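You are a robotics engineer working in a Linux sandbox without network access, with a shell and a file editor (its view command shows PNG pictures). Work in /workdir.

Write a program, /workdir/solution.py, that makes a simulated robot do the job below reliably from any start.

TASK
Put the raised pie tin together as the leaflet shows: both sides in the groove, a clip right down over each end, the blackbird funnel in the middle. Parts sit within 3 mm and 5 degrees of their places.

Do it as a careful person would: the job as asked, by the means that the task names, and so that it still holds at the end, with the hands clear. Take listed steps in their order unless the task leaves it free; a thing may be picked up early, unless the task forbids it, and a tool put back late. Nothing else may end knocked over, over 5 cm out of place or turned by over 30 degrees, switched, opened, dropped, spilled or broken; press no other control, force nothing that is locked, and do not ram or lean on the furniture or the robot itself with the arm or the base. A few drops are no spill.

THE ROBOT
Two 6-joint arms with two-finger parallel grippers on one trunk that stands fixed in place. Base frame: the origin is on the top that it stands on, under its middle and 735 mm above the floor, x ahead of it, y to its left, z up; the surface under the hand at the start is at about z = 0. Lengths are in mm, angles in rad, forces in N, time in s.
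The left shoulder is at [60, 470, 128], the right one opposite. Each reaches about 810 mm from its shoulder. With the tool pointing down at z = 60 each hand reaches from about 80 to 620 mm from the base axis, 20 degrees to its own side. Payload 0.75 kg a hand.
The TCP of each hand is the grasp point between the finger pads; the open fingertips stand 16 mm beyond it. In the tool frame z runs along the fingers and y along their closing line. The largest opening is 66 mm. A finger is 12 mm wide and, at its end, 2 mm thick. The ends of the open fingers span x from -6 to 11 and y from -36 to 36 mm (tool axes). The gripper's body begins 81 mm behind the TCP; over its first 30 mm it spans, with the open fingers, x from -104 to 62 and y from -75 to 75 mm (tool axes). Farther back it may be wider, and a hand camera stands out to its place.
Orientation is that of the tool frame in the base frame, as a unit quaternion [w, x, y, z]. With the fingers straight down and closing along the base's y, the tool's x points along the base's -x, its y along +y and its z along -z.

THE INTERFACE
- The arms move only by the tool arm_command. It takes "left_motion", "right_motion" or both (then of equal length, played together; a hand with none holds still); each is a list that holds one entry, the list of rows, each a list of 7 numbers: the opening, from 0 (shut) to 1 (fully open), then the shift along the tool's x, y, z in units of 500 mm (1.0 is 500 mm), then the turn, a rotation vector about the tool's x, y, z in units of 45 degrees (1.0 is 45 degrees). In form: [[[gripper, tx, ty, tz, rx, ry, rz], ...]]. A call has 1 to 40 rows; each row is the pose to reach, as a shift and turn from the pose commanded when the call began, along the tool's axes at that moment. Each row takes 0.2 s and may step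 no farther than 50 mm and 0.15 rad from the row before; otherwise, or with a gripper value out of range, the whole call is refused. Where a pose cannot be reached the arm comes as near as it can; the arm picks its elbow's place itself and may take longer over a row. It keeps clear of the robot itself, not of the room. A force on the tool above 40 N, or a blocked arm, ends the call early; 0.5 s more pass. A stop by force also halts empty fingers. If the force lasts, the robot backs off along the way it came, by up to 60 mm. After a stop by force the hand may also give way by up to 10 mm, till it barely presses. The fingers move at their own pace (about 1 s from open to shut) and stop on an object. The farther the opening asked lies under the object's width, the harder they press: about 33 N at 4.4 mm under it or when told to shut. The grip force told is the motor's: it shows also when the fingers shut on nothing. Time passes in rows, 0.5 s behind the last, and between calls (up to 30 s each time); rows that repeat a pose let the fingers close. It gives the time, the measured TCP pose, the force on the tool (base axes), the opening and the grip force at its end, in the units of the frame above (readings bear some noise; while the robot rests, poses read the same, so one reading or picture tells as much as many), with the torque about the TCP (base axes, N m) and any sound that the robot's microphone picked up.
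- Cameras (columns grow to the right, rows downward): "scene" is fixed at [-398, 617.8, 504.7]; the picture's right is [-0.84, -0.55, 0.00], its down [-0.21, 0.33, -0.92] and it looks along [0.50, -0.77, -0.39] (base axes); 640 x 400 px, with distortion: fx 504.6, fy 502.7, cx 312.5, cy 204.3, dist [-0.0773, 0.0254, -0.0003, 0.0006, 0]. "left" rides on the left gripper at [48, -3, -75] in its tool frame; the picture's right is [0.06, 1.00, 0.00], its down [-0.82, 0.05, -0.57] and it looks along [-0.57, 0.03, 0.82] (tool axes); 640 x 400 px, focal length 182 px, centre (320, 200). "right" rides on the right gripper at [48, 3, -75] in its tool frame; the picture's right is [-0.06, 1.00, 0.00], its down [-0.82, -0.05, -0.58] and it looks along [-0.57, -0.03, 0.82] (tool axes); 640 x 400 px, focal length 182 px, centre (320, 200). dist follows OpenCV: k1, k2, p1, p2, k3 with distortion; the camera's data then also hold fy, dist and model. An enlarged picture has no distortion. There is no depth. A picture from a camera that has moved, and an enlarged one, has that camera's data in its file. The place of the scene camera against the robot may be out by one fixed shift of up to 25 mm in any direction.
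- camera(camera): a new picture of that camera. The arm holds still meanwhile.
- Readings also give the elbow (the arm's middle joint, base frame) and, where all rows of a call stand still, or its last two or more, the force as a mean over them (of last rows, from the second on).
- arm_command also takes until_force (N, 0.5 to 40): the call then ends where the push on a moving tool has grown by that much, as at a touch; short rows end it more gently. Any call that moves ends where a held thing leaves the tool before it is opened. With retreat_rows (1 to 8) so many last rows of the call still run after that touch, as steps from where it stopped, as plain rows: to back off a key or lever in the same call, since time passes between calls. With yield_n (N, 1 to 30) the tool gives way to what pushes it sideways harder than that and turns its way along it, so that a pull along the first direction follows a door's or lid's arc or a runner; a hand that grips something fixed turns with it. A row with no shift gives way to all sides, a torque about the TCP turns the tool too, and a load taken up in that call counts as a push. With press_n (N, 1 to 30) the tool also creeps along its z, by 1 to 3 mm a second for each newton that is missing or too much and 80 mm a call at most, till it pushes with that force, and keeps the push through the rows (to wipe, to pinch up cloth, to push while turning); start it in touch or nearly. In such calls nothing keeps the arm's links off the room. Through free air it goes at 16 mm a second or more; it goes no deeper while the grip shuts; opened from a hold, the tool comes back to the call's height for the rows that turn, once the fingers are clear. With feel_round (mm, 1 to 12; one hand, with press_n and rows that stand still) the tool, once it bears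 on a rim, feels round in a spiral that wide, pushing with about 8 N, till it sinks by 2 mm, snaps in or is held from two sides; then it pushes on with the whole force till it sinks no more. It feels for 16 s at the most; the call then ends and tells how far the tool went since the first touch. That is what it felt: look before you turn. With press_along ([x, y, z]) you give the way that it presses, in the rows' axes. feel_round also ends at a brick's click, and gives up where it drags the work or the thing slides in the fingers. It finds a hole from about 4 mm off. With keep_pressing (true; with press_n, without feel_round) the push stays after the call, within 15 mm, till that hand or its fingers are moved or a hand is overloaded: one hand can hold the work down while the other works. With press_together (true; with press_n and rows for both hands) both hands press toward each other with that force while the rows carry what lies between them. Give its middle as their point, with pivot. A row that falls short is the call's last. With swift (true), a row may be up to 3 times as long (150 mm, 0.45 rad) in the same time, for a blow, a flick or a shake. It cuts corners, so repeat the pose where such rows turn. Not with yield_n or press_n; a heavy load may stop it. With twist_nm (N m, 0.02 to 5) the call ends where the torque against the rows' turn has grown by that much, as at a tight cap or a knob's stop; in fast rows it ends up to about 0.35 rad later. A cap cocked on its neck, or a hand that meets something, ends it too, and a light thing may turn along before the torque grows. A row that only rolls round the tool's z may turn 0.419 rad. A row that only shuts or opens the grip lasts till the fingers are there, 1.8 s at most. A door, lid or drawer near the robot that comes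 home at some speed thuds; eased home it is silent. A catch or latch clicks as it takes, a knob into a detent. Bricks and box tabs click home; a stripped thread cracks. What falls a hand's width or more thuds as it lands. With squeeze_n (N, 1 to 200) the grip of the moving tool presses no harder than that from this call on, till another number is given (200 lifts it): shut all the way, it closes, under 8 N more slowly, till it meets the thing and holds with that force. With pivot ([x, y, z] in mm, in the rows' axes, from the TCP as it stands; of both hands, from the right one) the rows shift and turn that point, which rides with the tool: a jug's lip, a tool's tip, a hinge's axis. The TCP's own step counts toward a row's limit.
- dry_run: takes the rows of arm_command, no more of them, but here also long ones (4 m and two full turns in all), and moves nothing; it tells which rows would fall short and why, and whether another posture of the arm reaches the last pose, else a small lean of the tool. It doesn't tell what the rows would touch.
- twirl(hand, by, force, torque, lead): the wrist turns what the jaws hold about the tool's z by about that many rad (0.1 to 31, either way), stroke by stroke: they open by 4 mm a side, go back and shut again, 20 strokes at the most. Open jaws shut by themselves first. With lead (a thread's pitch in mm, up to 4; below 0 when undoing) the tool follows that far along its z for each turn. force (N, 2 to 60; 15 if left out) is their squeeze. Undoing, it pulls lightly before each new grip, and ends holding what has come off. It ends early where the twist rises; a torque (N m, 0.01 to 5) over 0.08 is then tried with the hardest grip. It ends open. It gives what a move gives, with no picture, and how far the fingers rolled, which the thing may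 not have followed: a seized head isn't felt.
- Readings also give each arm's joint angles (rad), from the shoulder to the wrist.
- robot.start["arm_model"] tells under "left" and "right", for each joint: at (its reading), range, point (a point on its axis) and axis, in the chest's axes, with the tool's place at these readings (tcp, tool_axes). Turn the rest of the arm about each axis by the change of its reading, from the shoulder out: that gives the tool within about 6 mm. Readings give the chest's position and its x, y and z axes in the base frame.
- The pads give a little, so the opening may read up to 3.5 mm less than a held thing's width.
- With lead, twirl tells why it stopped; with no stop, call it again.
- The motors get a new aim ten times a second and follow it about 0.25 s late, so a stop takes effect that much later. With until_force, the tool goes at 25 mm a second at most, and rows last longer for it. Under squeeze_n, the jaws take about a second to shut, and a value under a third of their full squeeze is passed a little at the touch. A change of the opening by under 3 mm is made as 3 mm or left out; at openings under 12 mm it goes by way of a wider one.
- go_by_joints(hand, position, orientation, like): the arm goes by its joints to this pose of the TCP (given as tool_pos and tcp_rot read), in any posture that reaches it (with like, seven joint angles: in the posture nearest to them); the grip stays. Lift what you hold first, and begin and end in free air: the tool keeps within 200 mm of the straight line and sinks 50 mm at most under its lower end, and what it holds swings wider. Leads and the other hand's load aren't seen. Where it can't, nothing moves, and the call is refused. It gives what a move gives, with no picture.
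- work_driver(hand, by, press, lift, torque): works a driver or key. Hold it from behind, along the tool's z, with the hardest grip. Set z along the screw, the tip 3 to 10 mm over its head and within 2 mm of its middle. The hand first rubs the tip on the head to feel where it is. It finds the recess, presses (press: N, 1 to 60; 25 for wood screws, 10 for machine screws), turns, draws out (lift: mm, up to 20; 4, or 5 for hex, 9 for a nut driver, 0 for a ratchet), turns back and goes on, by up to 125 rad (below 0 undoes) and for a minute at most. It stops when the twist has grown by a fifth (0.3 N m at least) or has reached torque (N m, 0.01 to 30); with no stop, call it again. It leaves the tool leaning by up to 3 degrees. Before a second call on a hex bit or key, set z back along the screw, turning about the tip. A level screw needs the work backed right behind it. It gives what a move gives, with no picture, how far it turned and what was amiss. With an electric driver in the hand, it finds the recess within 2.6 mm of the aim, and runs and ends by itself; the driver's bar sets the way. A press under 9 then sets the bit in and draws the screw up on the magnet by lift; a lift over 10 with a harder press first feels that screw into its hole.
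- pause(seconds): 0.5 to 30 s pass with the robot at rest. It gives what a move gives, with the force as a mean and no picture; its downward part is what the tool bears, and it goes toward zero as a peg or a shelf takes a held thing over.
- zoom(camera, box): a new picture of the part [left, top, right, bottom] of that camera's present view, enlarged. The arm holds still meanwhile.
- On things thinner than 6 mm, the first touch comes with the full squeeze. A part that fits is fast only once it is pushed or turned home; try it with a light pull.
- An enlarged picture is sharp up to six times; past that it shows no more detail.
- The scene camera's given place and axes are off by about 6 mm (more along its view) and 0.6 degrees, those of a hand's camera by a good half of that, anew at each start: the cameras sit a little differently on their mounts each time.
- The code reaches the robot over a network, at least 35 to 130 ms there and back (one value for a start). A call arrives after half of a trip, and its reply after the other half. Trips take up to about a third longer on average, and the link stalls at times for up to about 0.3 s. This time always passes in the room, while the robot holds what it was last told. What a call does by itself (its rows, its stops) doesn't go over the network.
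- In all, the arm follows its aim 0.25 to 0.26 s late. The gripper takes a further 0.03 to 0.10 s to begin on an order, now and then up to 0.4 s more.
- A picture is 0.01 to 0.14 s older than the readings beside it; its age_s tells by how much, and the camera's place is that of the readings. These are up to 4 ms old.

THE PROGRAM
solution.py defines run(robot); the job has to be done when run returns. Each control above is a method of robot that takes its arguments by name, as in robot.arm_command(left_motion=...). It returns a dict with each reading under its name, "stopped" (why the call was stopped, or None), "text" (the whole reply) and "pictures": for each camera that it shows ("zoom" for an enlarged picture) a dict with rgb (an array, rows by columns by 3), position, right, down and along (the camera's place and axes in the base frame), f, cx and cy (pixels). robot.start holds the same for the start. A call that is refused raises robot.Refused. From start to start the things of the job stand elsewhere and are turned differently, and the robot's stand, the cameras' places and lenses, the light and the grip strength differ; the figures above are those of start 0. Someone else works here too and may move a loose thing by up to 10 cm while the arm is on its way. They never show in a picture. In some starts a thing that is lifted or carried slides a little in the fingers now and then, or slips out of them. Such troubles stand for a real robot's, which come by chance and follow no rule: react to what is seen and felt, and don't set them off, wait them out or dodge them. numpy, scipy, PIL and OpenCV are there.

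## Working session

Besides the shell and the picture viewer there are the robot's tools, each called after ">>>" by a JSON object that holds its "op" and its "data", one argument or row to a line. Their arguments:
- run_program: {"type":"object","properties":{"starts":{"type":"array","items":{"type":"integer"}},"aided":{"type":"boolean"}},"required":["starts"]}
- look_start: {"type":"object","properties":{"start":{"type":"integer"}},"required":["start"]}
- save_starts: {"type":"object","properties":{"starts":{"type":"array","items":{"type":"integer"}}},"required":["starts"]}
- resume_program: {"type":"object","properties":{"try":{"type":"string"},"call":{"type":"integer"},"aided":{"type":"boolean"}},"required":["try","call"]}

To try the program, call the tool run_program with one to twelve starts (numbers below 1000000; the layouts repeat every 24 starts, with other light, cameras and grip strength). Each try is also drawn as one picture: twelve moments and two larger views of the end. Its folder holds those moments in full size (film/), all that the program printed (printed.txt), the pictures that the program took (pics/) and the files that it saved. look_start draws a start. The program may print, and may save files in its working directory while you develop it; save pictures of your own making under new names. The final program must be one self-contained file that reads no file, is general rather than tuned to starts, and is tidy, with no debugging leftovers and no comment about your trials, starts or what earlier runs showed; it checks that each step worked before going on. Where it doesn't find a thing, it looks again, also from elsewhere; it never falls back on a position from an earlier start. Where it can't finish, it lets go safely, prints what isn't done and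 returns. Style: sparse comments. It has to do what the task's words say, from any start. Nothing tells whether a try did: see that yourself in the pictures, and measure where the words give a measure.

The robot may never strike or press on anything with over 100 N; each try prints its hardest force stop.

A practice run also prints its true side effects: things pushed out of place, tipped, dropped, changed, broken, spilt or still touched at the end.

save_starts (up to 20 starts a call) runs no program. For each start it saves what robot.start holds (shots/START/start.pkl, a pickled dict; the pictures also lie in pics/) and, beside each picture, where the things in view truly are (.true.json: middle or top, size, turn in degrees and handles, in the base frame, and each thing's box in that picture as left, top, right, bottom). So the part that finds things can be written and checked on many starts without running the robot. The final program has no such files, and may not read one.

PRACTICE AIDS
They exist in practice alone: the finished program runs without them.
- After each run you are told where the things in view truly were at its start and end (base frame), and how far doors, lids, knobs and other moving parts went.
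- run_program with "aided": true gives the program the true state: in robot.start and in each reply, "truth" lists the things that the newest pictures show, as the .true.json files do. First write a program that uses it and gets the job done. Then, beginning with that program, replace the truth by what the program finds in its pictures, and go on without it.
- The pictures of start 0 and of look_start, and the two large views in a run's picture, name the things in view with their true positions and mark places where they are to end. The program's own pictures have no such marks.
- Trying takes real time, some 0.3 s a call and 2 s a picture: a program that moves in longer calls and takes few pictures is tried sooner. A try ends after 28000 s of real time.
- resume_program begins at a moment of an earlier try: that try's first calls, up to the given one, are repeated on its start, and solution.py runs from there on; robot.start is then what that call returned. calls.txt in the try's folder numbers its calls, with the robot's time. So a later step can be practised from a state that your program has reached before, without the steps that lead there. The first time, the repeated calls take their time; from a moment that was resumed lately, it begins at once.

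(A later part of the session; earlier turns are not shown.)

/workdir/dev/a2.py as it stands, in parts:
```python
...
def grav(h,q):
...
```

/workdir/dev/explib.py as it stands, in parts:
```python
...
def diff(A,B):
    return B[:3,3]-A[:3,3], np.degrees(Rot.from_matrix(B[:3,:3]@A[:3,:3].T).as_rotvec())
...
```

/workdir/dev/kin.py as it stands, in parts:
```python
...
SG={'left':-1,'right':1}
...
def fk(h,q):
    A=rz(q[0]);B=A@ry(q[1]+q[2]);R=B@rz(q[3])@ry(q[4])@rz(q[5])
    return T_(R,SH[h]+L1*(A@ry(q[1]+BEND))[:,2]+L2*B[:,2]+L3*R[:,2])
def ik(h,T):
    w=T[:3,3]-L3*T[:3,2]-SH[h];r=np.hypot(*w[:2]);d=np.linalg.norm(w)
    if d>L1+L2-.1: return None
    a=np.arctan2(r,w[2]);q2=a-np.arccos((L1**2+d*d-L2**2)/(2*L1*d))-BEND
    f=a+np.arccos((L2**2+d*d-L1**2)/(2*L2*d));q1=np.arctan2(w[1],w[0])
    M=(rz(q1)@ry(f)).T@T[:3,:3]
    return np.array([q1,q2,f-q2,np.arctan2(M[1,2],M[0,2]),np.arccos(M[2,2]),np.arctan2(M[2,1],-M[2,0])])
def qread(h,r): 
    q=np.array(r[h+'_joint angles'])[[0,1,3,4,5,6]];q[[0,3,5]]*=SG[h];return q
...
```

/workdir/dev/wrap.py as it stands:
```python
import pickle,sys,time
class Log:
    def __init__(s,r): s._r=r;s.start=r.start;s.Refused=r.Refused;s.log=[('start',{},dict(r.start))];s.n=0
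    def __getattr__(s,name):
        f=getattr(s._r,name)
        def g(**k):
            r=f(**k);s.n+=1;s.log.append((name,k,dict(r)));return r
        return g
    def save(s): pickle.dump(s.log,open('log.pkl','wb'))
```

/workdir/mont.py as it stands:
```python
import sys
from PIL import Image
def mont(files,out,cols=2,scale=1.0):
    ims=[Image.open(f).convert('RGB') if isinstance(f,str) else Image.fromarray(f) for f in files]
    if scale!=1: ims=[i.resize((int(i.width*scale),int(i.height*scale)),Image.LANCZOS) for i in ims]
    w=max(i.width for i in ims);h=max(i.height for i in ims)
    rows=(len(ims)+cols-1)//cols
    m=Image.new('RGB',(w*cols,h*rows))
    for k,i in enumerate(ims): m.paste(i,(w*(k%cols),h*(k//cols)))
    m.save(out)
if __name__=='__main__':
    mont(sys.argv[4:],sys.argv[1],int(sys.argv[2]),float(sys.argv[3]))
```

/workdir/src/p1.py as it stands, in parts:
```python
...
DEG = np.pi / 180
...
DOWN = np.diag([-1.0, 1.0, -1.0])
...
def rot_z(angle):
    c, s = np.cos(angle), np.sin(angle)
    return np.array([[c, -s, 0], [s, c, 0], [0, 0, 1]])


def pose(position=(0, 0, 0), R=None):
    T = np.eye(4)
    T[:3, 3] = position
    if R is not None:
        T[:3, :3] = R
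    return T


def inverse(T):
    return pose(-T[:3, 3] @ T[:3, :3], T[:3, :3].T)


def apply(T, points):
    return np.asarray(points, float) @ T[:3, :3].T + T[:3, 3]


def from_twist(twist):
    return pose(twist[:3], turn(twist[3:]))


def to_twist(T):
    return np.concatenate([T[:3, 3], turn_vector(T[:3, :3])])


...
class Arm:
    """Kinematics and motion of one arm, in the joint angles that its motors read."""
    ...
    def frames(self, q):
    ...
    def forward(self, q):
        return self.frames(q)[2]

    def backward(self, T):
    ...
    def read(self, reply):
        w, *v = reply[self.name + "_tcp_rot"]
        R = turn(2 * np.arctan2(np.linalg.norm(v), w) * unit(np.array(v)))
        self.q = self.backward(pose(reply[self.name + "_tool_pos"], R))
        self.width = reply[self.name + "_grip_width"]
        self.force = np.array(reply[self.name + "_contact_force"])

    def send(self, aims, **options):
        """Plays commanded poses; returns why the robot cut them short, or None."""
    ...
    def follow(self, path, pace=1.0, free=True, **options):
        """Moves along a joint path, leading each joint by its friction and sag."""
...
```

```bash
cd /workdir; cat > dev/b2.py <<'E'
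import sys; sys.path[:0]=['/workdir/src','/workdir/dev']
from p1 import *
import pickle
np.set_printoptions(precision=1,suppress=True,linewidth=200,formatter={'float':lambda v:f'{v:6.1f}'})
L=pickle.load(open(sys.argv[1]+'/log.pkl','rb'))
class R: start=L[0][2]
a=Arm(R,'right');aim=a.aim;pq=pc=None
print(L[5][2]['text'])
for n,k,r in L[1:int(sys.argv[2])]:
    row=np.array(k['right_motion'][0][-1]);aim=aim@from_twist(np.r_[row[1:4]*500,row[4:]*45*DEG])
    a.read(r);qr=np.array(r['right_joint angles'])[[0,1,3,4,5,6]];c=a.backward(aim)
    if pq is not None: print('dc',np.clip(1000*(c-pc),-99,99),'dq',np.clip(1000*(qr-pq),-99,99),'play',1000*(c-qr),'ik-rd',1000*(a.q-qr))
    pq,pc=qr,c
E
python3 dev/b2.py runs/008_start2 48
```

```text
time_s: 10.4
left_tool_pos: [394.7, 468.4, 225.7]
left_tcp_rot: [-0.01, 0.001, 1.0, 0.001]
left_contact_force: [-1.4, 0.5, -0.3]
left_mean force: [0.08, -0.08, -0.01]
left_moment: [-0.05, -0.05, -0.03]
left_grip_width: 66.0
left_finger_force: 0.0
left_joint angles: [0.007, -0.068, 0.0, 1.66, -0.002, 1.571, 0.005]
left_elbow: [99.0, 469.9, 431.0]
right_tool_pos: [232.6, -197.7, 193.2]
right_tcp_rot: [0.0, 0.464, 0.886, 0.002]
right_contact_force: [2.4, 4.0, 1.8]
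right_mean force: [2.69, 4.2, 1.7]
right_moment: [-0.08, 0.0, 0.12]
right_grip_width: 66.0
right_finger_force: 0.1
right_joint angles: [1.005, -0.117, 0.0, 1.822, 0.0, 1.433, 1.97]
right_elbow: [73.0, -449.9, 433.0]
right joints allow a turn about the tool's z of: [1.047, -4.887]
chest position: [0.1, 0.1, 128.0]
chest axes: [[1.0, 0.0, 0.0], [0.0, 1.0, 0.0], [0.0, 0.0, 1.0]]
dc [  -0.4    3.0   -2.2    9.7   11.5    3.0] dq [   1.0    2.0    0.0    5.0    7.0    9.0] play [   5.5   -2.2   -6.5    3.4   -5.8    6.6] ik-rd [   1.0   -1.1    0.1   -0.3    1.8    1.6]
dc [ -14.1    0.9   17.8   -6.8  -11.4  -18.1] dq [  -5.0    2.0    5.0    0.0   -7.0  -14.0] play [  -3.6   -3.3    6.3   -3.5  -10.1    2.5] ik-rd [  -0.1   -1.1    1.3   -0.4    0.6    0.6]
dc [  14.0  -17.5  -19.9   -1.6    6.7   14.4] dq [   5.0   -2.0   -7.0   -4.0    7.0    5.0] play [   5.3  -18.8   -6.6   -1.1  -10.4   12.0] ik-rd [   0.4    0.2    0.3   -0.4    1.9   -0.1]
dc [ -10.8   -0.5   15.8    8.3   -8.0    2.7] dq [   0.0    0.0    2.0    2.0   -7.0   10.0] play [  -5.4  -19.3    7.3    5.2  -11.4    4.7] ik-rd [   0.6   -0.9    0.6    0.3   -0.0    0.5]
dc [  -1.8   35.4   82.3   -0.3  -97.2  -16.8] dq [  -1.0   21.0   80.0    7.0  -96.0  -12.0] play [  -6.2   -4.9    9.6   -2.1  -12.6   -0.1] ik-rd [   0.4   -1.4    2.6   -3.1   -0.3    1.4]
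dc [  -0.5  -17.6    0.3   -9.7   -0.9   10.4] dq [  -4.0   -2.0    4.0   -5.0   -4.0   -1.0] play [  -2.7  -20.5    5.9   -6.8   -9.5   11.3] ik-rd [  -0.7   -3.1    2.3    0.2   -0.5    0.4]
dc [  14.7   16.9  -16.8   -2.2    5.3    5.2] dq [   2.0    0.0   -4.0    0.0    6.0    3.0] play [  10.0   -3.6   -6.9   -9.1  -10.2   13.5] ik-rd [   0.1    0.1    0.4   -0.3    2.2    2.1]
dc [   1.7  -15.6   14.6   -1.7   -7.4    0.4] dq [   3.0    0.0    0.0   -4.0   -2.0    3.0] play [   8.7  -19.2    7.7   -6.7  -15.6   10.9] ik-rd [  -0.1   -1.9    2.6   -0.0   -0.3    2.8]
dc [ -12.0   14.8    0.3    9.0   -0.9  -13.0] dq [   0.0    0.0    4.0    5.0  -11.0    0.0] play [  -3.3   -4.4    4.0   -2.8   -5.5   -2.0] ik-rd [  -0.4   -2.1    3.3   -0.2   -1.4    1.3]
dc [  -6.3    0.9  -16.6   -8.3   11.6   -7.4] dq [  -3.0    2.0   -7.0   -8.0   14.0   -8.0] play [  -6.6   -5.5   -5.6   -3.1   -8.0   -1.4] ik-rd [  -0.9   -2.1    2.6   -1.5    1.5    0.9]
dc [  -2.9  -15.7   14.0    9.6   -7.7   11.8] dq [  -2.0    0.0    0.0    2.0   -1.0    3.0] play [  -7.5  -21.2    8.4    4.5  -14.7    7.4] ik-rd [   0.3   -2.2    3.1   -1.1   -1.6    1.9]
dc [  -2.0   -1.0    2.9    4.1   -1.6  -12.1] dq [  -2.0   -2.0    3.0    5.0   -7.0   -3.0] play [  -7.5  -20.2    8.3    3.6   -9.2   -1.8] ik-rd [  -1.6   -0.9    2.2    0.4    0.5   -0.6]
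dc [  13.3   -0.3    0.8   -7.5    6.1   10.5] dq [   0.0   -1.0    2.0    0.0    3.0    0.0] play [   5.7  -19.4    7.1   -4.0   -6.1    8.7] ik-rd [  -0.2   -2.2    3.0   -1.8   -1.3    1.3]
dc [ -99.0  -99.0   17.0   -0.2   99.0  -99.0] dq [ -99.0  -99.0   14.0    0.0   99.0  -99.0] play [  -0.6  -18.1   10.1   -4.2  -11.2    1.4] ik-rd [   0.2   -1.1    0.6   -1.0   -1.0    0.4]
dc [  14.0   -4.0    5.5   -1.0   -9.1    9.2] dq [   5.0   -5.0    5.0   -4.0   -9.0   -1.0] play [   8.4  -17.1   10.6   -1.2  -11.3   11.6] ik-rd [  -0.3   -3.0    2.0    0.5   -1.2    1.4]
dc [   0.3   15.1  -12.9    6.7    5.9    1.8] dq [   5.0    3.0    0.0    0.0    4.0    5.0] play [   3.7   -5.1   -2.3    5.6   -9.4    8.4] ik-rd [   0.3   -2.6    3.5    0.1   -3.8    0.2]
dc [ -14.7  -12.7   -2.4    1.9    2.5  -10.2] dq [  -5.0    0.0   -1.0    4.0    5.0   -2.0] play [  -6.0  -17.7   -3.7    3.5  -11.9    0.2] ik-rd [  -1.3   -1.8    2.2    1.5   -2.5   -0.7]
dc [  10.0   -1.4   -0.1   -9.6   -7.1    8.7] dq [   0.0    0.0   -4.0   -2.0   -7.0   -2.0] play [   4.0  -19.1    0.3   -4.1  -12.0   10.9] ik-rd [   1.3   -2.5    3.4   -1.0   -1.2    3.9]
dc [  -9.4   16.2   99.0    6.7  -99.0   -8.5] dq [   2.0    4.0   99.0   -2.0  -98.0    2.0] play [  -7.4   -6.9   11.7    4.5  -13.0    0.4] ik-rd [  -1.1   -3.5    3.0    0.1   -2.4   -0.2]
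dc [  -0.9    0.5  -13.9    1.9    0.3    7.1] dq [  -7.0    1.0    0.0    9.0    0.0    0.0] play [  -1.3   -7.4   -2.2   -2.5  -12.7    7.5] ik-rd [  -0.6    0.5    0.2    0.4   -0.8    1.4]
dc [  14.1  -17.2   13.3  -14.0   -1.3   -7.2] dq [   3.0   -7.0    0.0  -12.0   -3.0   -3.0] play [   9.8  -17.6   11.1   -4.5  -11.0    3.3] ik-rd [   1.3   -1.8    2.3    1.0   -2.1    1.4]
dc [   0.7   15.8  -12.1    8.6    5.3    7.1] dq [   5.0    2.0    0.0    0.0    1.0    5.0] play [   5.5   -3.8   -1.0    4.1   -6.7    5.4] ik-rd [   0.8   -2.5    2.2    0.1    0.1    1.0]
dc [ -12.6    3.6   -0.6    4.9   -0.2   -6.6] dq [  -3.0    5.0   -1.0    8.0    6.0   -5.0] play [  -4.1   -5.2   -0.6    1.0  -13.0    3.8] ik-rd [  -1.3    0.2    1.5    1.0   -1.8    0.1]
dc [  -5.6  -14.6   -0.4  -11.1   -6.8   -3.7] dq [  -4.0   -1.0    0.0  -10.0   -6.0    0.0] play [  -5.7  -18.8   -1.0   -0.0  -13.8    0.1] ik-rd [  -0.9   -1.8    1.9    0.7   -1.0   -2.6]
dc [  -1.9   12.8   -0.8   10.9    2.5   -1.0] dq [  -5.0    0.0    0.0   10.0   -1.0    0.0] play [  -2.6   -6.0   -1.9    0.9  -10.2   -0.8] ik-rd [  -0.2   -1.5    0.7    0.9    0.4    1.0]
dc [  10.6    0.4   12.3   -6.5    0.2   -4.6] dq [   0.0    0.0    3.0   -5.0   -4.0   -4.0] play [   8.0   -5.5    7.4   -0.6   -6.1   -1.4] ik-rd [   0.1   -0.3    1.3    0.1    1.0   -0.4]
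dc [   2.1  -13.0  -13.4    3.9    3.5    3.1] dq [   0.0    0.0   -2.0    2.0    9.0    0.0] play [  10.1  -18.5   -4.0    1.3  -11.6    1.6] ik-rd [   2.1   -2.1    1.5   -0.9   -0.5    3.4]
dc [   0.1   12.9   -1.5    0.9   -6.1   -4.9] dq [   2.0    0.0   -1.0    2.0   -4.0   -7.0] play [   8.2   -5.7   -4.5    0.2  -13.6    3.7] ik-rd [   0.3   -1.7    1.2   -0.1   -0.4    1.4]
dc [  91.3  -99.0  -69.6   -4.4   99.0   99.0] dq [  87.0  -99.0  -72.0    0.0   99.0   99.0] play [  12.5  -13.3   -2.1   -4.2  -11.4   19.1] ik-rd [   1.4   -2.0    2.0   -2.0   -2.6    1.2]
dc [   3.2   12.1   12.5   -0.0    2.4    6.0] dq [   4.0    4.0    0.0   -2.0    0.0    9.0] play [  11.7   -5.2   10.3   -2.2   -8.9   16.0] ik-rd [   0.0   -1.6    0.7   -0.0    0.5    1.9]
dc [   0.6  -11.2    2.8    0.0   -4.1    0.0] dq [   0.0    0.0    0.0    2.0   -2.0    0.0] play [  12.3  -16.3   13.2   -4.2  -11.0   16.0] ik-rd [   0.1   -0.7    0.7   -2.0    1.6    2.0]
dc [   0.6   -2.9    0.5    0.0    0.1    0.0] dq [   1.0   -2.0    2.0    0.0    0.0    3.0] play [  11.9  -17.3   11.7   -4.2  -10.9   13.0] ik-rd [  -0.3   -1.3   -0.4   -1.4    1.4    1.4]
dc [  -0.1   -0.3    0.0   -0.6    0.4   -0.0] dq [   0.0   -2.0    0.0    0.0    0.0    0.0] play [  11.8  -15.6   11.7   -4.8  -10.5   13.0] ik-rd [   0.3    0.2    0.3   -1.4    1.2    0.3]
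dc [ -10.0   -2.6   99.0   -0.6  -98.8   -0.0] dq [   0.0   -7.0   99.0    0.0  -99.0    0.0] play [   1.8  -11.2   10.8   -5.5   -9.3   13.0] ik-rd [   0.5   -0.9    1.4   -2.0    0.8    0.4]
dc [  -0.9   15.5  -13.1    0.0    4.8   -0.0] dq [  -3.0    6.0    0.0    0.0    0.0    0.0] play [   3.9   -1.7   -2.3   -5.4   -4.5   13.0] ik-rd [   1.1   -2.9    2.0   -1.4    0.5    0.7]
dc [  -6.4    2.8   -2.4   -0.6    1.5  -12.4] dq [  -4.0    3.0    0.0    0.0    6.0   -3.0] play [   1.6   -2.0   -4.7   -6.1   -9.0    3.6] ik-rd [  -1.3   -1.6    0.2   -0.1    0.9   -2.7]
dc [  -0.0  -12.0   -0.6   -1.9   -9.1    4.4] dq [   0.0    0.0   -2.0   -5.0   -4.0   -2.0] play [   1.5  -13.9   -3.3   -2.9  -14.0   10.0] ik-rd [   0.2   -1.2    1.0   -0.2    2.0    0.9]
dc [  -1.5   -1.8   13.7    5.7   -2.0   -4.8] dq [   0.0   -5.0    2.0    1.0   -9.0    0.0] play [   0.0  -10.7    8.3    1.7   -7.0    5.2] ik-rd [   0.0   -1.3    0.7   -1.1    1.7    0.7]
dc [  -1.3   14.3  -13.6    3.1   12.6   -0.9] dq [  -1.0    5.0   -2.0    7.0   13.0   -2.0] play [  -0.3   -1.4   -3.3   -2.1   -7.5    6.3] ik-rd [  -0.9   -1.3    1.7   -0.6   -0.1    0.6]
dc [  10.3  -12.3   -0.1   -8.5   -7.1    5.4] dq [   1.0    0.0   -3.0   -8.0   -2.0    2.0] play [   9.0  -13.7   -0.3   -2.6  -12.6    9.7] ik-rd [  -0.9   -0.2    0.2    0.5    0.8   -0.2]
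dc [  99.0   99.0  -99.0    5.3   77.4  -99.0] dq [  99.0   99.0  -99.0    3.0   77.0  -99.0] play [   5.2   -9.6   -2.3   -0.3  -12.2   -6.1] ik-rd [  -0.1   -1.6    1.9    0.3   -1.4   -0.5]
dc [ -14.1  -19.4   -2.0   -0.3   -5.6  -11.4] dq [  -1.0   -5.0   -2.0    2.0   -7.0  -14.0] play [  -8.0  -24.0   -2.3   -2.5  -10.8   -3.5] ik-rd [  -0.7   -2.8    3.6   -1.6   -2.5    1.2]
dc [  -3.0   18.8   -1.7   -0.4    8.1    7.6] dq [  -4.0    5.0   -1.0   -2.0    8.0    0.0] play [  -7.0  -10.2   -3.0   -0.9  -10.7    4.1] ik-rd [   0.1   -1.5    0.4    0.2    1.9    0.5]
dc [   0.2  -16.2   15.0   -0.2   -8.3    1.7] dq [  -3.0   -2.0    3.0    2.0   -8.0    0.0] play [  -3.8  -24.4    9.0   -3.1  -11.0    5.8] ik-rd [  -0.7   -1.0    0.3    0.5    0.9   -1.3]
dc [  15.0   -0.9  -12.7   -5.2    4.7    3.4] dq [   5.0    0.0    0.0   -4.0    1.0    0.0] play [   6.2  -25.3   -3.7   -4.2   -7.3    9.2] ik-rd [  -0.5   -2.4    1.4    0.1    1.0    1.8]
dc [ -11.6    0.1   99.0    3.9  -99.0    0.4] dq [  -2.0   -2.0   98.0    2.0  -94.0    0.0] play [  -3.5  -23.2   10.3   -2.3  -14.7    9.6] ik-rd [   0.5   -0.8    0.3   -0.6    1.0    2.8]
```

```bash
cd /workdir; cat > solution.py <<'E'
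import sys; sys.path[:0]=['/workdir/src','/workdir/dev']
from p1 import *
from wrap import Log
import pickle
def run(robot):
    r=Log(robot);rng=np.random.default_rng(0);out=[]
    a=Arm(r,'right')
    q0=a.backward(pose([230,-30,190],rot_z(.6)@DOWN))
    a.follow([a.backward(pose([250,-250,230],rot_z(.6)@DOWN)),q0])
    def go(tag,seq):
        a.send([a.forward(q0+np.array(d)/1000*np.ones(6)) for d in seq]);rr=r.log[-1][2]
        out.append((tag,np.array(seq[-1])*np.ones(6),1000*(np.array(rr['right_joint angles'])[[0,1,3,4,5,6]]-q0),np.array(rr['right_tool_pos']),np.array(rr['right_mean force']) if 'right_mean force' in rr else 0))
    go('x',[-15,-30,-30])
    for d in np.arange(-30,10,1.5): go('ramp',[d,d])
    for d in np.arange(10,-30,-1.5): go('ramp',[d,d])
    for name,back,ret in(('b25r1',25,[0]),('b25r3',25,[.66,.33,0]),('b40r2',40,[.5,0]),('b25r6',25,[.8,.6,.4,.2,.1,0])):
        for i in range(8):
            t=rng.uniform(-4,4,6)
            go(name,[t-back/2,t-back,t-back]+[t-back*k for k in ret]+[t,t])
    amp=np.array([16,22,20,12,12,14])
    for name,seq in(('d8',[1,-.875,.75,-.625,.5,-.375,.25,-.125]),('d8x2',np.repeat([1,-.875,.75,-.625,.5,-.375,.25,-.125],2))):
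        for i in range(8):
            t=rng.uniform(-4,4,6)
            go(name,[t+amp*k for k in seq]+[t,t])
    pickle.dump(out,open('out.pkl','wb'));r.save()
E
```

```text
(no output)
```

>>> {"op": "run_program", "data": {
  "starts": [2,5],
  "aided": true
}}

```text
start 2: the program ran to its end; ended at 184 s after 104 calls; force stops 0; side effects: none; picture: runs/009_start2/film.png
truly, at the start (base frame, mm): pie tin base middle [252.0, -57.0, 9.0], turned -27.0 degrees; fluted tin side middle [182.0, 149.0, 38.0], turned -6.0 degrees; fluted tin side middle [255.0, -292.0, 38.0], turned 35.0 degrees; copper clip middle [46.0, -173.0, 50.0], turned -119.0 degrees; blackbird pie funnel middle [47.0, 225.0, 46.0], turned 107.0 degrees; clip holder middle [60.0, -147.0, 33.0], turned -119.0 degrees; leaflet middle [517.0, -13.0, 133.0], turned -84.0 degrees
truly, at the end (base frame, mm): pie tin base middle [252.0, -57.0, 9.0], turned -27.0 degrees; fluted tin side middle [182.0, 149.0, 38.0], turned -6.0 degrees; fluted tin side middle [255.0, -292.0, 38.0], turned 35.0 degrees; copper clip middle [46.0, -173.0, 50.0], turned -119.0 degrees; blackbird pie funnel middle [47.0, 225.0, 46.0], turned 107.0 degrees; clip holder middle [60.0, -147.0, 33.0], turned -119.0 degrees; leaflet middle [517.0, -13.0, 133.0], turned -84.0 degrees

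start 5: the program ran to its end; ended at 183 s after 104 calls; force stops 0; side effects: none; picture: runs/009_start5/film.png
truly, at the start (base frame, mm): pie tin base middle [192.0, 84.0, 9.0], turned -30.0 degrees; fluted tin side middle [199.0, 319.0, 38.0], turned 51.0 degrees; fluted tin side middle [195.0, -313.0, 38.0], turned -74.0 degrees; blackbird pie funnel middle [13.0, 192.0, 46.0], turned 51.0 degrees; leaflet middle [506.0, 55.0, 133.0], turned -93.0 degrees
truly, at the end (base frame, mm): pie tin base middle [192.0, 84.0, 9.0], turned -30.0 degrees; fluted tin side middle [199.0, 319.0, 38.0], turned 51.0 degrees; fluted tin side middle [195.0, -313.0, 38.0], turned -74.0 degrees; blackbird pie funnel middle [13.0, 192.0, 46.0], turned 51.0 degrees; leaflet middle [506.0, 55.0, 133.0], turned -93.0 degrees; clip holder middle [68.0, -237.0, 33.0], turned -106.0 degrees
```

```bash
cd /workdir; cat > dev/b3.py <<'E'
import pickle,numpy as np,sys
np.set_printoptions(linewidth=220,formatter={'float':lambda v:f'{v:5.1f}'})
for run in sys.argv[1:]:
    o=pickle.load(open(f'/workdir/runs/{run}/out.pkl','rb'))
    R=[x for x in o if x[0]=='ramp']
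    for j in range(6): print(j,' '.join(f'{b[2][j]-a[2][j]:.0f}' for a,b in zip(R,R[1:])),'\n   play',' '.join(f'{a[1][j]-a[2][j]:.0f}' for a in R))
    for t in ('b25r1','b25r3','b40r2','b25r6','d8','d8x2'):
        P=np.array([x[1]-x[2] for x in o if x[0]==t]);print(t,P.mean(0),P.std(0))
E
python3 dev/b3.py 009_start2 009_start5
```

```text
0 0 0 0 0 0 0 0 4 2 1 0 2 0 2 3 0 2 2 2 0 3 2 0 3 2 2 0 0 0 0 0 0 0 0 -2 -2 -1 0 -4 -2 -3 0 0 -4 0 -1 0 -4 0 -3 0 -4 0 
   play -4 -2 -1 1 2 4 5 7 4 4 4 6 5 7 6 5 6 6 5 5 6 5 4 6 4 4 3 4 3 1 -0 -2 -3 -5 -6 -6 -5 -6 -7 -5 -4 -3 -4 -6 -3 -5 -5 -7 -4 -6 -4 -6 -3 -5
1 0 0 0 0 0 0 -2 0 0 0 2 0 0 0 1 0 2 5 0 2 0 2 0 0 2 1 6 0 0 0 0 0 0 0 0 0 0 0 0 0 -2 0 0 0 -5 0 0 0 -6 0 -1 0 -4 
   play -31 -30 -28 -27 -25 -24 -22 -19 -17 -16 -14 -15 -13 -12 -10 -10 -8 -9 -12 -11 -11 -10 -10 -9 -7 -8 -7 -12 -14 -15 -17 -18 -20 -21 -23 -24 -26 -27 -29 -30 -32 -31 -33 -34 -36 -32 -34 -35 -37 -32 -34 -34 -36 -33
2 0 0 0 0 0 2 2 2 0 0 1 5 2 5 0 2 0 2 0 0 7 0 2 5 0 0 0 0 0 0 0 0 -2 -3 -2 -5 0 0 -2 0 -2 -7 0 0 0 -3 0 -5 0 0 -2 -2 0 
   play -2 -0 1 3 4 6 5 5 4 6 7 8 4 4 0 2 1 3 2 4 5 -0 1 1 -3 -1 0 1 -0 -2 -3 -5 -6 -6 -4 -4 -0 -2 -3 -3 -4 -4 2 0 -1 -3 -1 -3 1 -1 -2 -2 -1 -3
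3 0 -2 0 5 0 0 2 0 2 0 3 0 4 1 -1 3 4 0 0 3 2 1 4 -2 4 -2 7 -4 -1 0 -2 0 -4 0 -3 -3 1 -5 2 0 0 -5 -2 0 0 0 -7 0 2 0 -7 0 0 
   play -6 -4 -1 0 -3 -2 0 -0 1 0 2 0 2 -0 0 2 1 -2 0 2 0 -0 0 -2 1 -2 2 -4 -2 -2 -4 -3 -4 -2 -4 -2 -0 -3 0 -3 -4 -6 -2 -2 -4 -5 -6 -1 -2 -6 -8 -2 -4 -5
4 -7 0 5 0 0 5 -3 0 6 0 0 -1 1 -1 3 0 0 11 0 0 -4 5 -1 0 3 0 7 -3 1 0 -7 0 0 2 0 -5 2 -4 -7 2 2 1 -3 0 -7 3 -5 5 -8 0 0 0 -4 
   play -17 -9 -7 -11 -9 -8 -11 -7 -5 -10 -8 -7 -4 -4 -1 -3 -1 0 -9 -8 -6 -1 -4 -2 -0 -2 -0 -6 -5 -7 -9 -3 -5 -6 -10 -11 -8 -11 -9 -3 -7 -10 -13 -11 -13 -7 -12 -8 -15 -8 -10 -11 -13 -10
5 0 0 0 0 0 0 0 4 0 2 0 3 0 2 2 0 1 2 4 0 3 2 2 1 4 2 0 0 0 0 0 0 0 -2 0 -4 -1 0 -2 -2 -2 -1 0 -2 -2 -2 0 -3 -2 -2 -3 -2 -2 
   play 0 2 3 5 6 8 9 11 8 10 9 11 9 11 10 10 11 12 11 9 10 9 8 8 8 6 5 6 5 3 2 0 -1 -3 -2 -4 -1 -2 -3 -3 -2 -2 -2 -4 -3 -3 -2 -4 -2 -2 -1 0 1 1
b25r1 [  4.1 -10.8   8.7  -0.0  -8.4   7.4] [  1.7   1.6   3.2   2.7   2.4   1.4]
b25r3 [  5.7 -11.3  10.6   0.4  -9.3   8.2] [  1.3   2.3   1.5   1.3   2.8   2.4]
b40r2 [  3.0  -9.3   9.0  -1.2  -7.1   9.2] [  1.6   1.5   2.0   1.5   2.8   3.2]
b25r6 [  5.5 -10.1   7.9   0.5  -6.0   6.2] [  1.6   1.5   1.9   1.9   2.3   1.9]
d8 [ -0.8 -24.3   2.6  -0.5 -10.2   2.5] [  0.8   1.8   2.0   1.3   1.8   1.2]
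d8x2 [ -0.7 -21.1   1.9  -1.1  -9.1   2.6] [  1.2   2.1   3.2   0.9   3.1   2.1]
0 0 0 0 1 2 2 0 3 0 4 2 1 2 0 2 2 0 1 2 4 0 0 3 2 0 2 0 0 0 0 0 0 0 -2 -2 0 -2 -1 0 -2 -2 -2 -3 -2 0 -2 -1 -2 -2 -2 0 -3 0 
   play -3 -1 0 2 2 2 1 3 1 3 0 -0 0 -0 1 1 0 2 2 2 -1 1 2 1 0 2 1 2 1 -1 -2 -4 -5 -7 -6 -6 -7 -7 -7 -9 -8 -8 -7 -6 -5 -7 -6 -7 -6 -6 -5 -7 -5 -7
1 0 0 0 0 0 0 -2 2 -2 2 0 0 0 0 3 0 2 0 0 0 2 7 2 0 1 0 0 0 0 0 0 2 0 -2 0 0 0 0 0 0 0 0 0 -1 -4 -2 0 0 -1 0 -2 0 -5 
   play -29 -28 -26 -25 -23 -22 -20 -17 -17 -14 -14 -13 -11 -10 -8 -10 -8 -9 -7 -6 -4 -5 -10 -11 -9 -9 -7 -6 -8 -9 -11 -12 -16 -17 -17 -18 -20 -21 -23 -24 -26 -27 -29 -30 -31 -28 -28 -29 -31 -31 -33 -32 -34 -30
2 0 -2 0 2 -2 2 0 0 3 0 2 2 2 3 0 0 4 1 2 2 5 2 0 0 2 0 5 0 0 0 0 -5 -2 0 -2 0 -5 -4 0 -1 0 0 -2 -2 -3 -2 -2 0 0 -2 -1 -7 0 
   play -11 -9 -6 -4 -5 -1 -2 -0 1 -0 1 1 0 -0 -2 -0 1 -1 -1 -1 -2 -5 -6 -4 -3 -3 -2 -6 -7 -9 -10 -12 -8 -8 -9 -9 -10 -7 -4 -6 -6 -8 -9 -9 -8 -7 -6 -6 -7 -9 -8 -9 -3 -5
3 0 0 0 0 0 0 5 0 3 0 0 0 4 0 3 0 4 0 5 0 3 0 0 0 6 0 0 0 0 0 -6 0 0 0 0 -6 0 0 -6 0 0 0 0 0 -7 0 -1 -4 0 0 -3 0 -4 
   play -6 -4 -3 -2 0 2 3 -0 1 -0 1 2 4 2 3 2 3 0 2 -2 0 -2 0 2 3 -2 0 1 -0 -2 -4 1 -0 -2 -4 -5 -0 -2 -4 1 -0 -2 -4 -5 -6 -1 -2 -3 -0 -2 -4 -2 -4 -1
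4 -1 3 0 4 0 -2 8 -5 0 5 -3 2 7 -4 5 0 4 -4 2 0 -2 13 -2 0 5 -3 -4 2 -2 0 -2 6 -9 5 -2 -7 6 0 -6 2 -9 4 -4 0 -6 6 -6 1 -1 3 -5 5 -9 
   play -11 -9 -10 -9 -11 -10 -6 -13 -6 -5 -8 -4 -4 -10 -4 -8 -6 -9 -3 -4 -2 1 -10 -7 -5 -9 -4 1 -3 -2 -4 -3 -11 -3 -10 -9 -4 -11 -13 -8 -12 -4 -10 -7 -9 -4 -12 -7 -10 -10 -15 -11 -18 -10
5 0 0 0 0 2 2 0 1 2 2 3 0 0 0 2 2 2 1 7 4 0 0 3 0 2 0 2 0 0 0 0 0 0 -4 0 0 -1 -2 0 -2 0 -2 -3 -2 -9 0 -1 -2 -2 -2 0 -1 0 
   play -2 -0 1 3 4 4 3 5 5 5 4 3 4 6 7 7 6 6 6 1 -2 -0 1 -0 1 1 2 1 -0 -2 -3 -5 -6 -8 -5 -7 -8 -9 -8 -10 -9 -11 -10 -9 -8 -1 -2 -3 -2 -2 -1 -3 -3 -5
b25r1 [ -0.1  -8.7   3.1   0.1  -9.1   3.6] [  1.4   1.5   3.5   1.2   2.5   1.9]
b25r3 [  1.2  -8.3   3.3   0.9  -7.8   3.5] [  1.0   2.2   3.3   2.1   3.5   2.4]
b40r2 [  0.1  -8.0   4.5   1.2  -8.0   6.3] [  2.0   2.7   4.9   1.9   4.1   1.7]
b25r6 [  1.7  -9.2   2.5   0.0  -8.0   3.7] [  0.7   1.0   2.6   1.7   2.0   2.1]
d8 [ -3.1 -20.4  -5.0  -0.9  -8.2  -1.5] [  0.9   0.9   2.1   0.5   2.2   1.1]
d8x2 [ -1.1 -17.8  -5.6  -1.4  -8.1   1.0] [  0.9   1.4   3.1   1.0   5.9   1.1]
```

```bash
cd /workdir; cat > dev/b4.py <<'E'
import sys; sys.path[:0]=['/workdir/src','/workdir/dev']
import p1
from p1 import *
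import pickle
from scipy.optimize import least_squares
np.set_printoptions(precision=2,suppress=True,linewidth=200)
L=pickle.load(open('runs/009_start2/log.pkl','rb'))
Q=np.array([r['right_joint angles'] for n,k,r in L])
for j in (0,1,3,4,5,6):
    u=np.unique(Q[:,j]);st=np.linspace(.0012,.003,400)
    s=[abs(np.exp(2j*np.pi*u/k).mean()) for k in st];print(j,len(u),st[np.argmax(s)],max(s),np.round(np.diff(u)[:22]*1000))
for run in('007_start17','007_start9'):
  L=pickle.load(open(f'runs/{run}/log.pkl','rb'))
  for h in('left','right'):
    class R: start=L[0][4]
    a=Arm(R,h);D=[]
    for n,name,k,r,last,cmd in L:
        if name=='camera' and k['camera']==h:
            p=r['pictures'][h];q=np.array(last[h+'_joint angles'])[[0,1,3,4,5,6]];q[[0,3,5]]*=-a.side
            D.append((q,pose(p['position'],np.stack([p['right'],p['down'],p['along']],1)),np.array(last[h+'_tool_pos'])))
    M0=inverse(a.forward(D[0][0]))@D[0][1]
    def res(x):
        return np.concatenate([to_twist(inverse(a.forward(q+np.r_[0,x[6:8],0,0,0])@M0@from_twist(x[:6]))@C)*[1,1,1,1000,1000,1000] for q,C,p in D])
    s=least_squares(res,np.zeros(8),x_scale=[1]*3+[.001]*5);print(run,h,s.x[6:]*1000,res(s.x).reshape(-1,6).std(0))
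    print('  tcp',np.array([p-a.forward(q)[:3,3] for q,C,p in D]).mean(0),np.array([p-a.forward(q)[:3,3] for q,C,p in D]).std(0))
print(p['position'],p['right'],{k:v for k,v in p.items() if k!='rgb'})
E
python3 dev/b4.py
```

```text
0 20 0.002318796992481203 0.6083329496712712 [740.   2.   2.   2.   1.   2.   2.   2.   1.   2.   2.   2.   1.   2.   2.   2.   1.   2.   2.]
1 18 0.0017548872180451127 0.5727892278990433 [688.   2.   1.   2.   4.   1.   2.   2.   2.   1.   2.   2.   2.   1.   2.   2.   2.]
3 22 0.0023548872180451127 0.5621367952252277 [  2.   2.   2.   1.   4.   1.   2.   2.   2.   1.   2.   2.   2.   1.   2.   2.   2.   1.   2.   2. 709.]
4 21 0.0023729323308270675 0.6077925757964963 [2. 3. 2. 2. 3. 2. 2. 1. 2. 2. 2. 1. 2. 2. 1. 2. 2. 2. 1. 4.]
5 21 0.0023684210526315787 0.5133525557032057 [1. 4. 2. 1. 2. 2. 1. 2. 2. 2. 1. 2. 2. 2. 1. 2. 2. 2. 1. 2.]
6 21 0.0023097744360902252 0.6035049444128819 [139.   2.   2.   2.   1.   2.   2.   2.   1.   2.   2.   2.   1.   2.   2.   2.   1.   2.   2.   2.]
007_start17 left [-2.28  2.38] [0.33 0.29 0.2  0.77 0.85 0.93]
  tcp [-0.12  0.31 -0.1 ] [0.29 0.2  0.27]
007_start17 right [-0.7  0.2] [0.19 0.29 0.18 1.   1.02 0.82]
  tcp [-0.02 -0.42  0.14] [0.23 0.2  0.32]
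007_start9 left [-2.48  4.02] [0.26 0.32 0.2  1.46 0.71 0.92]
  tcp [-0.2   0.32  0.15] [0.3  0.23 0.42]
007_start9 right [-0.96  0.85] [0.24 0.31 0.29 1.26 0.64 1.27]
  tcp [-0.27 -0.34 -0.03] [0.28 0.2  0.44]
[ 130.4 -184.1  212.2] [-0.54  0.81  0.23] {'position': array([ 130.4, -184.1,  212.2]), 'right': array([-0.54,  0.81,  0.23]), 'down': array([0.51, 0.1 , 0.85]), 'along': array([ 0.67,  0.57, -0.47]), 'f': 181.5, 'cx': 320.0, 'cy': 200.0, 'age_s': 0.043}
```

```bash
cd /workdir/dev; cat a3.py a4.py | head -90
```

```text
from a2 import *
import matplotlib
from a2 import *
out={}
for run,Tb in (('007_start17',T_(Rz(88),[253,63,0])),('007_start9',T_(Rz(162),[228,-79,0])),('007_start2',T_(Rz(-27),[252,-57,0]))):
    L=pickle.load(open(f'/workdir/runs/{run}/log.pkl','rb'));D=[];prev={}
    for i,(n,name,k,r,last,cmd) in enumerate(L):
        if name=='camera':
            h=k['camera'];z=View(L[i+1][3]['pictures']['zoom'])
            q=ik(h,tool(h,last))
            a=z.rgb/z.table;m=((a[...,0]>1.12*a[...,2])&(a[...,0]>1.1)).astype(np.float32)
            P,Tg,N=oval();best=(-1,)
            for dx in range(-30,31,3):
              for dy in range(-30,31,3):
                T=T_(Tb[:3,:3],Tb[:3,3]+[dx,dy,0]);f=lambda Q:map_coordinates(m,z.proj(ap(T,Q)).T[::-1],order=0)
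                sc=(f(P-4*N)*(1-f(P+4*N))).sum()
                if sc>best[0]: best=(sc,T)
            T,res,obs=fit_base([z],best[1],ranges=(5,3,2,2))
            true=Tb@np.linalg.inv(T)@z.T
            qc=ik(h,cmd[h]);s=np.sign(qc-prev[h]) if h in prev else np.zeros(6);prev[h]=qc
            D.append(dict(h=h,q=q,s=s,read=z.T,true=true,tool=tool(h,last),n=len(res),med=np.median(abs(res)),T=T,v=z,obs=obs))
    out[run]=(Tb,D)
    print(run,[d['n'] for d in D])
pickle.dump(out,open('cal.pkl','wb'))
```

```bash
cd /workdir/dev; cat > b5.py <<'E'
from a2 import *
out=pickle.load(open('cal.pkl','rb'))
MO={'left':T_(np.array([[.06,-.8164,-.5743],[.9982,.0491,.0344],[0,-.5754,.8179]]),[48.2,-2.7,-74]),'right':T_(np.array([[-.06,-.8164,-.5744],[.9982,-.0491,-.0341],[0,-.5754,.8179]]),[47.8,3,-75.1])}
for run,(Tb,D) in out.items():
  L=pickle.load(open(f'/workdir/runs/{run}/log.pkl','rb'))
  lasts=[last for n,name,k,r,last,cmd in L if name=='camera']
  for h in SG:
    I=[i for i,d in enumerate(D) if d['h']==h and d['n']>50]
    qj=np.array([qread(h,lasts[i]) for i in I]);qp=np.array([ik(h,D[i]['read']@np.linalg.inv(MO[h])) for i in I]);qt=np.array([D[i]['q'] for i in I])
    qs=np.round(qj/.0017453)*.0017453
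    o=[]
    for Q in (qj,qp,(qj+qp)/2,qt):
        G=np.array([grav(h,q)@[.7,.7,.6,.3] for q in Q])
        def res(x):
            r=[]
            for i,q,g in zip(I,Q,G):
                C=fk(h,q+x[:6]+x[6:12]*g)@MO[h]@ex(x[12:18]);B=Tb@ex(np.r_[x[18:20],0,0,0,x[20]])
                v=D[i]['v'];E=np.linalg.inv(np.linalg.inv(v.T)@D[i]['T'])@np.linalg.inv(C)@B
                r.append(np.r_[E[:3,3],Rot.from_matrix(E[:3,:3]).as_rotvec()*[20,20,100]])
            return np.concatenate(r)
        s=least_squares(lambda x:np.r_[res(x),x[:12]*3,x[12:15]*.03,x[15:18]*20],np.zeros(21),loss='soft_l1',f_scale=.5,x_scale='jac')
        o.append(np.abs(res(s.x).reshape(-1,6)).mean(0)[[0,1,2,5]])
    print(run,h,len(I),*o,1000*(qp-qj).mean(0),s.x[7:11]*1000)
E
python3 b5.py
```

```text
007_start17 left 14 [0.18 0.28 0.29 0.19] [0.2  0.15 0.2  0.21] [0.15 0.18 0.22 0.2 ] [0.17 0.18 0.21 0.23] [-0.85 -2.2   1.93  1.68  0.47 -1.96] [-12.54 -40.53 -64.78  41.35]
007_start17 right 14 [0.34 0.22 0.32 0.14] [0.22 0.2  0.16 0.11] [0.27 0.19 0.21 0.12] [0.24 0.21 0.15 0.14] [ 0.29 -1.57  0.9  -1.38  0.09  1.48] [ 2.61 -1.53 28.7  -9.7 ]
007_start9 left 14 [0.29 0.27 0.31 0.21] [0.21 0.17 0.26 0.18] [0.2  0.2  0.25 0.19] [0.25 0.22 0.24 0.17] [ 0.45 -2.41  3.27 -1.76  0.32  0.74] [ -1.33 -16.28 -14.    41.52]
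007_start9 right 14 [0.25 0.23 0.32 0.42] [0.23 0.18 0.27 0.45] [0.23 0.18 0.26 0.43] [0.16 0.18 0.21 0.45] [-0.41 -1.37  0.6   1.78  0.7   0.58] [-1.21 16.66 16.74  8.14]
007_start2 left 14 [0.3  0.25 0.31 0.21] [0.21 0.23 0.28 0.19] [0.25 0.22 0.3  0.2 ] [0.24 0.26 0.22 0.21] [ 0.35 -0.88  0.41  0.03  1.94  0.37] [ -3.98 -58.55 -77.39  97.48]
007_start2 right 14 [0.25 0.27 0.26 0.37] [0.19 0.22 0.16 0.31] [0.16 0.22 0.21 0.34] [0.19 0.24 0.17 0.33] [-0.14 -2.01  1.5   0.22 -0.07  1.02] [ 2.53 -6.07 88.89 43.62]
```

```bash
cd /workdir; python3 - <<'E'
import sys; sys.path[:0]=['src','dev']
import pickle,cv2
from p1 import *
from mont import mont
out=[]
for s,h in((11,'left'),(20,'left'),(8,'right'),(0,'left'),(0,'right'),(11,'right')):
    st=pickle.load(open(f'shots/{s}/start.pkl','rb'));p=st['pictures']['scene']
    class R: start=st
    a=Arm(R,h);ax,o,T=a.frames(a.q)
    C=pose(p['position'],np.stack([p['right'],p['down'],p['along']],1))
    def pr(P):
        Q=apply(inverse(C),P);K=np.array([[p['f'],0,p['cx']],[0,p.get('fy',p['f']),p['cy']],[0,0,1]])
        return cv2.projectPoints(Q,np.zeros(3),np.zeros(3),K,np.array(p['dist']))[0][:,0]
    c=pr(apply(T,[[0,0,-100]]))[0];w=int(p['f']*230/np.linalg.norm(T[:3,3]-C[:3,3]));k=300/w
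    im=cv2.warpAffine(p['rgb'],np.array([[k,0,300-k*c[0]],[0,k,300-k*c[1]]]),(600,600),flags=cv2.INTER_CUBIC)
    im=(255*(im/255)**.55).astype(np.uint8)
    B=np.array(list(itertools.product((-104,62),(-75,75),(-111,-81))));U=(pr(apply(T,B))-c)*k+300
    for i in range(8):
        for j in range(i):
            if (B[i]!=B[j]).sum()==1: cv2.line(im,tuple(U[i].astype(int)),tuple(U[j].astype(int)),(255,0,0))
    for P,col in(([0,0,0],(0,255,0)),([48,0,-75],(255,255,0)),([0,0,-200],(0,255,255))): cv2.circle(im,tuple(((pr(apply(T,[P]))-c)*k+300)[0].astype(int)),4,col,-1)
    out.append(im)
mont(out,'/tmp/m.png',3)
E
```

```text
(no output)
```

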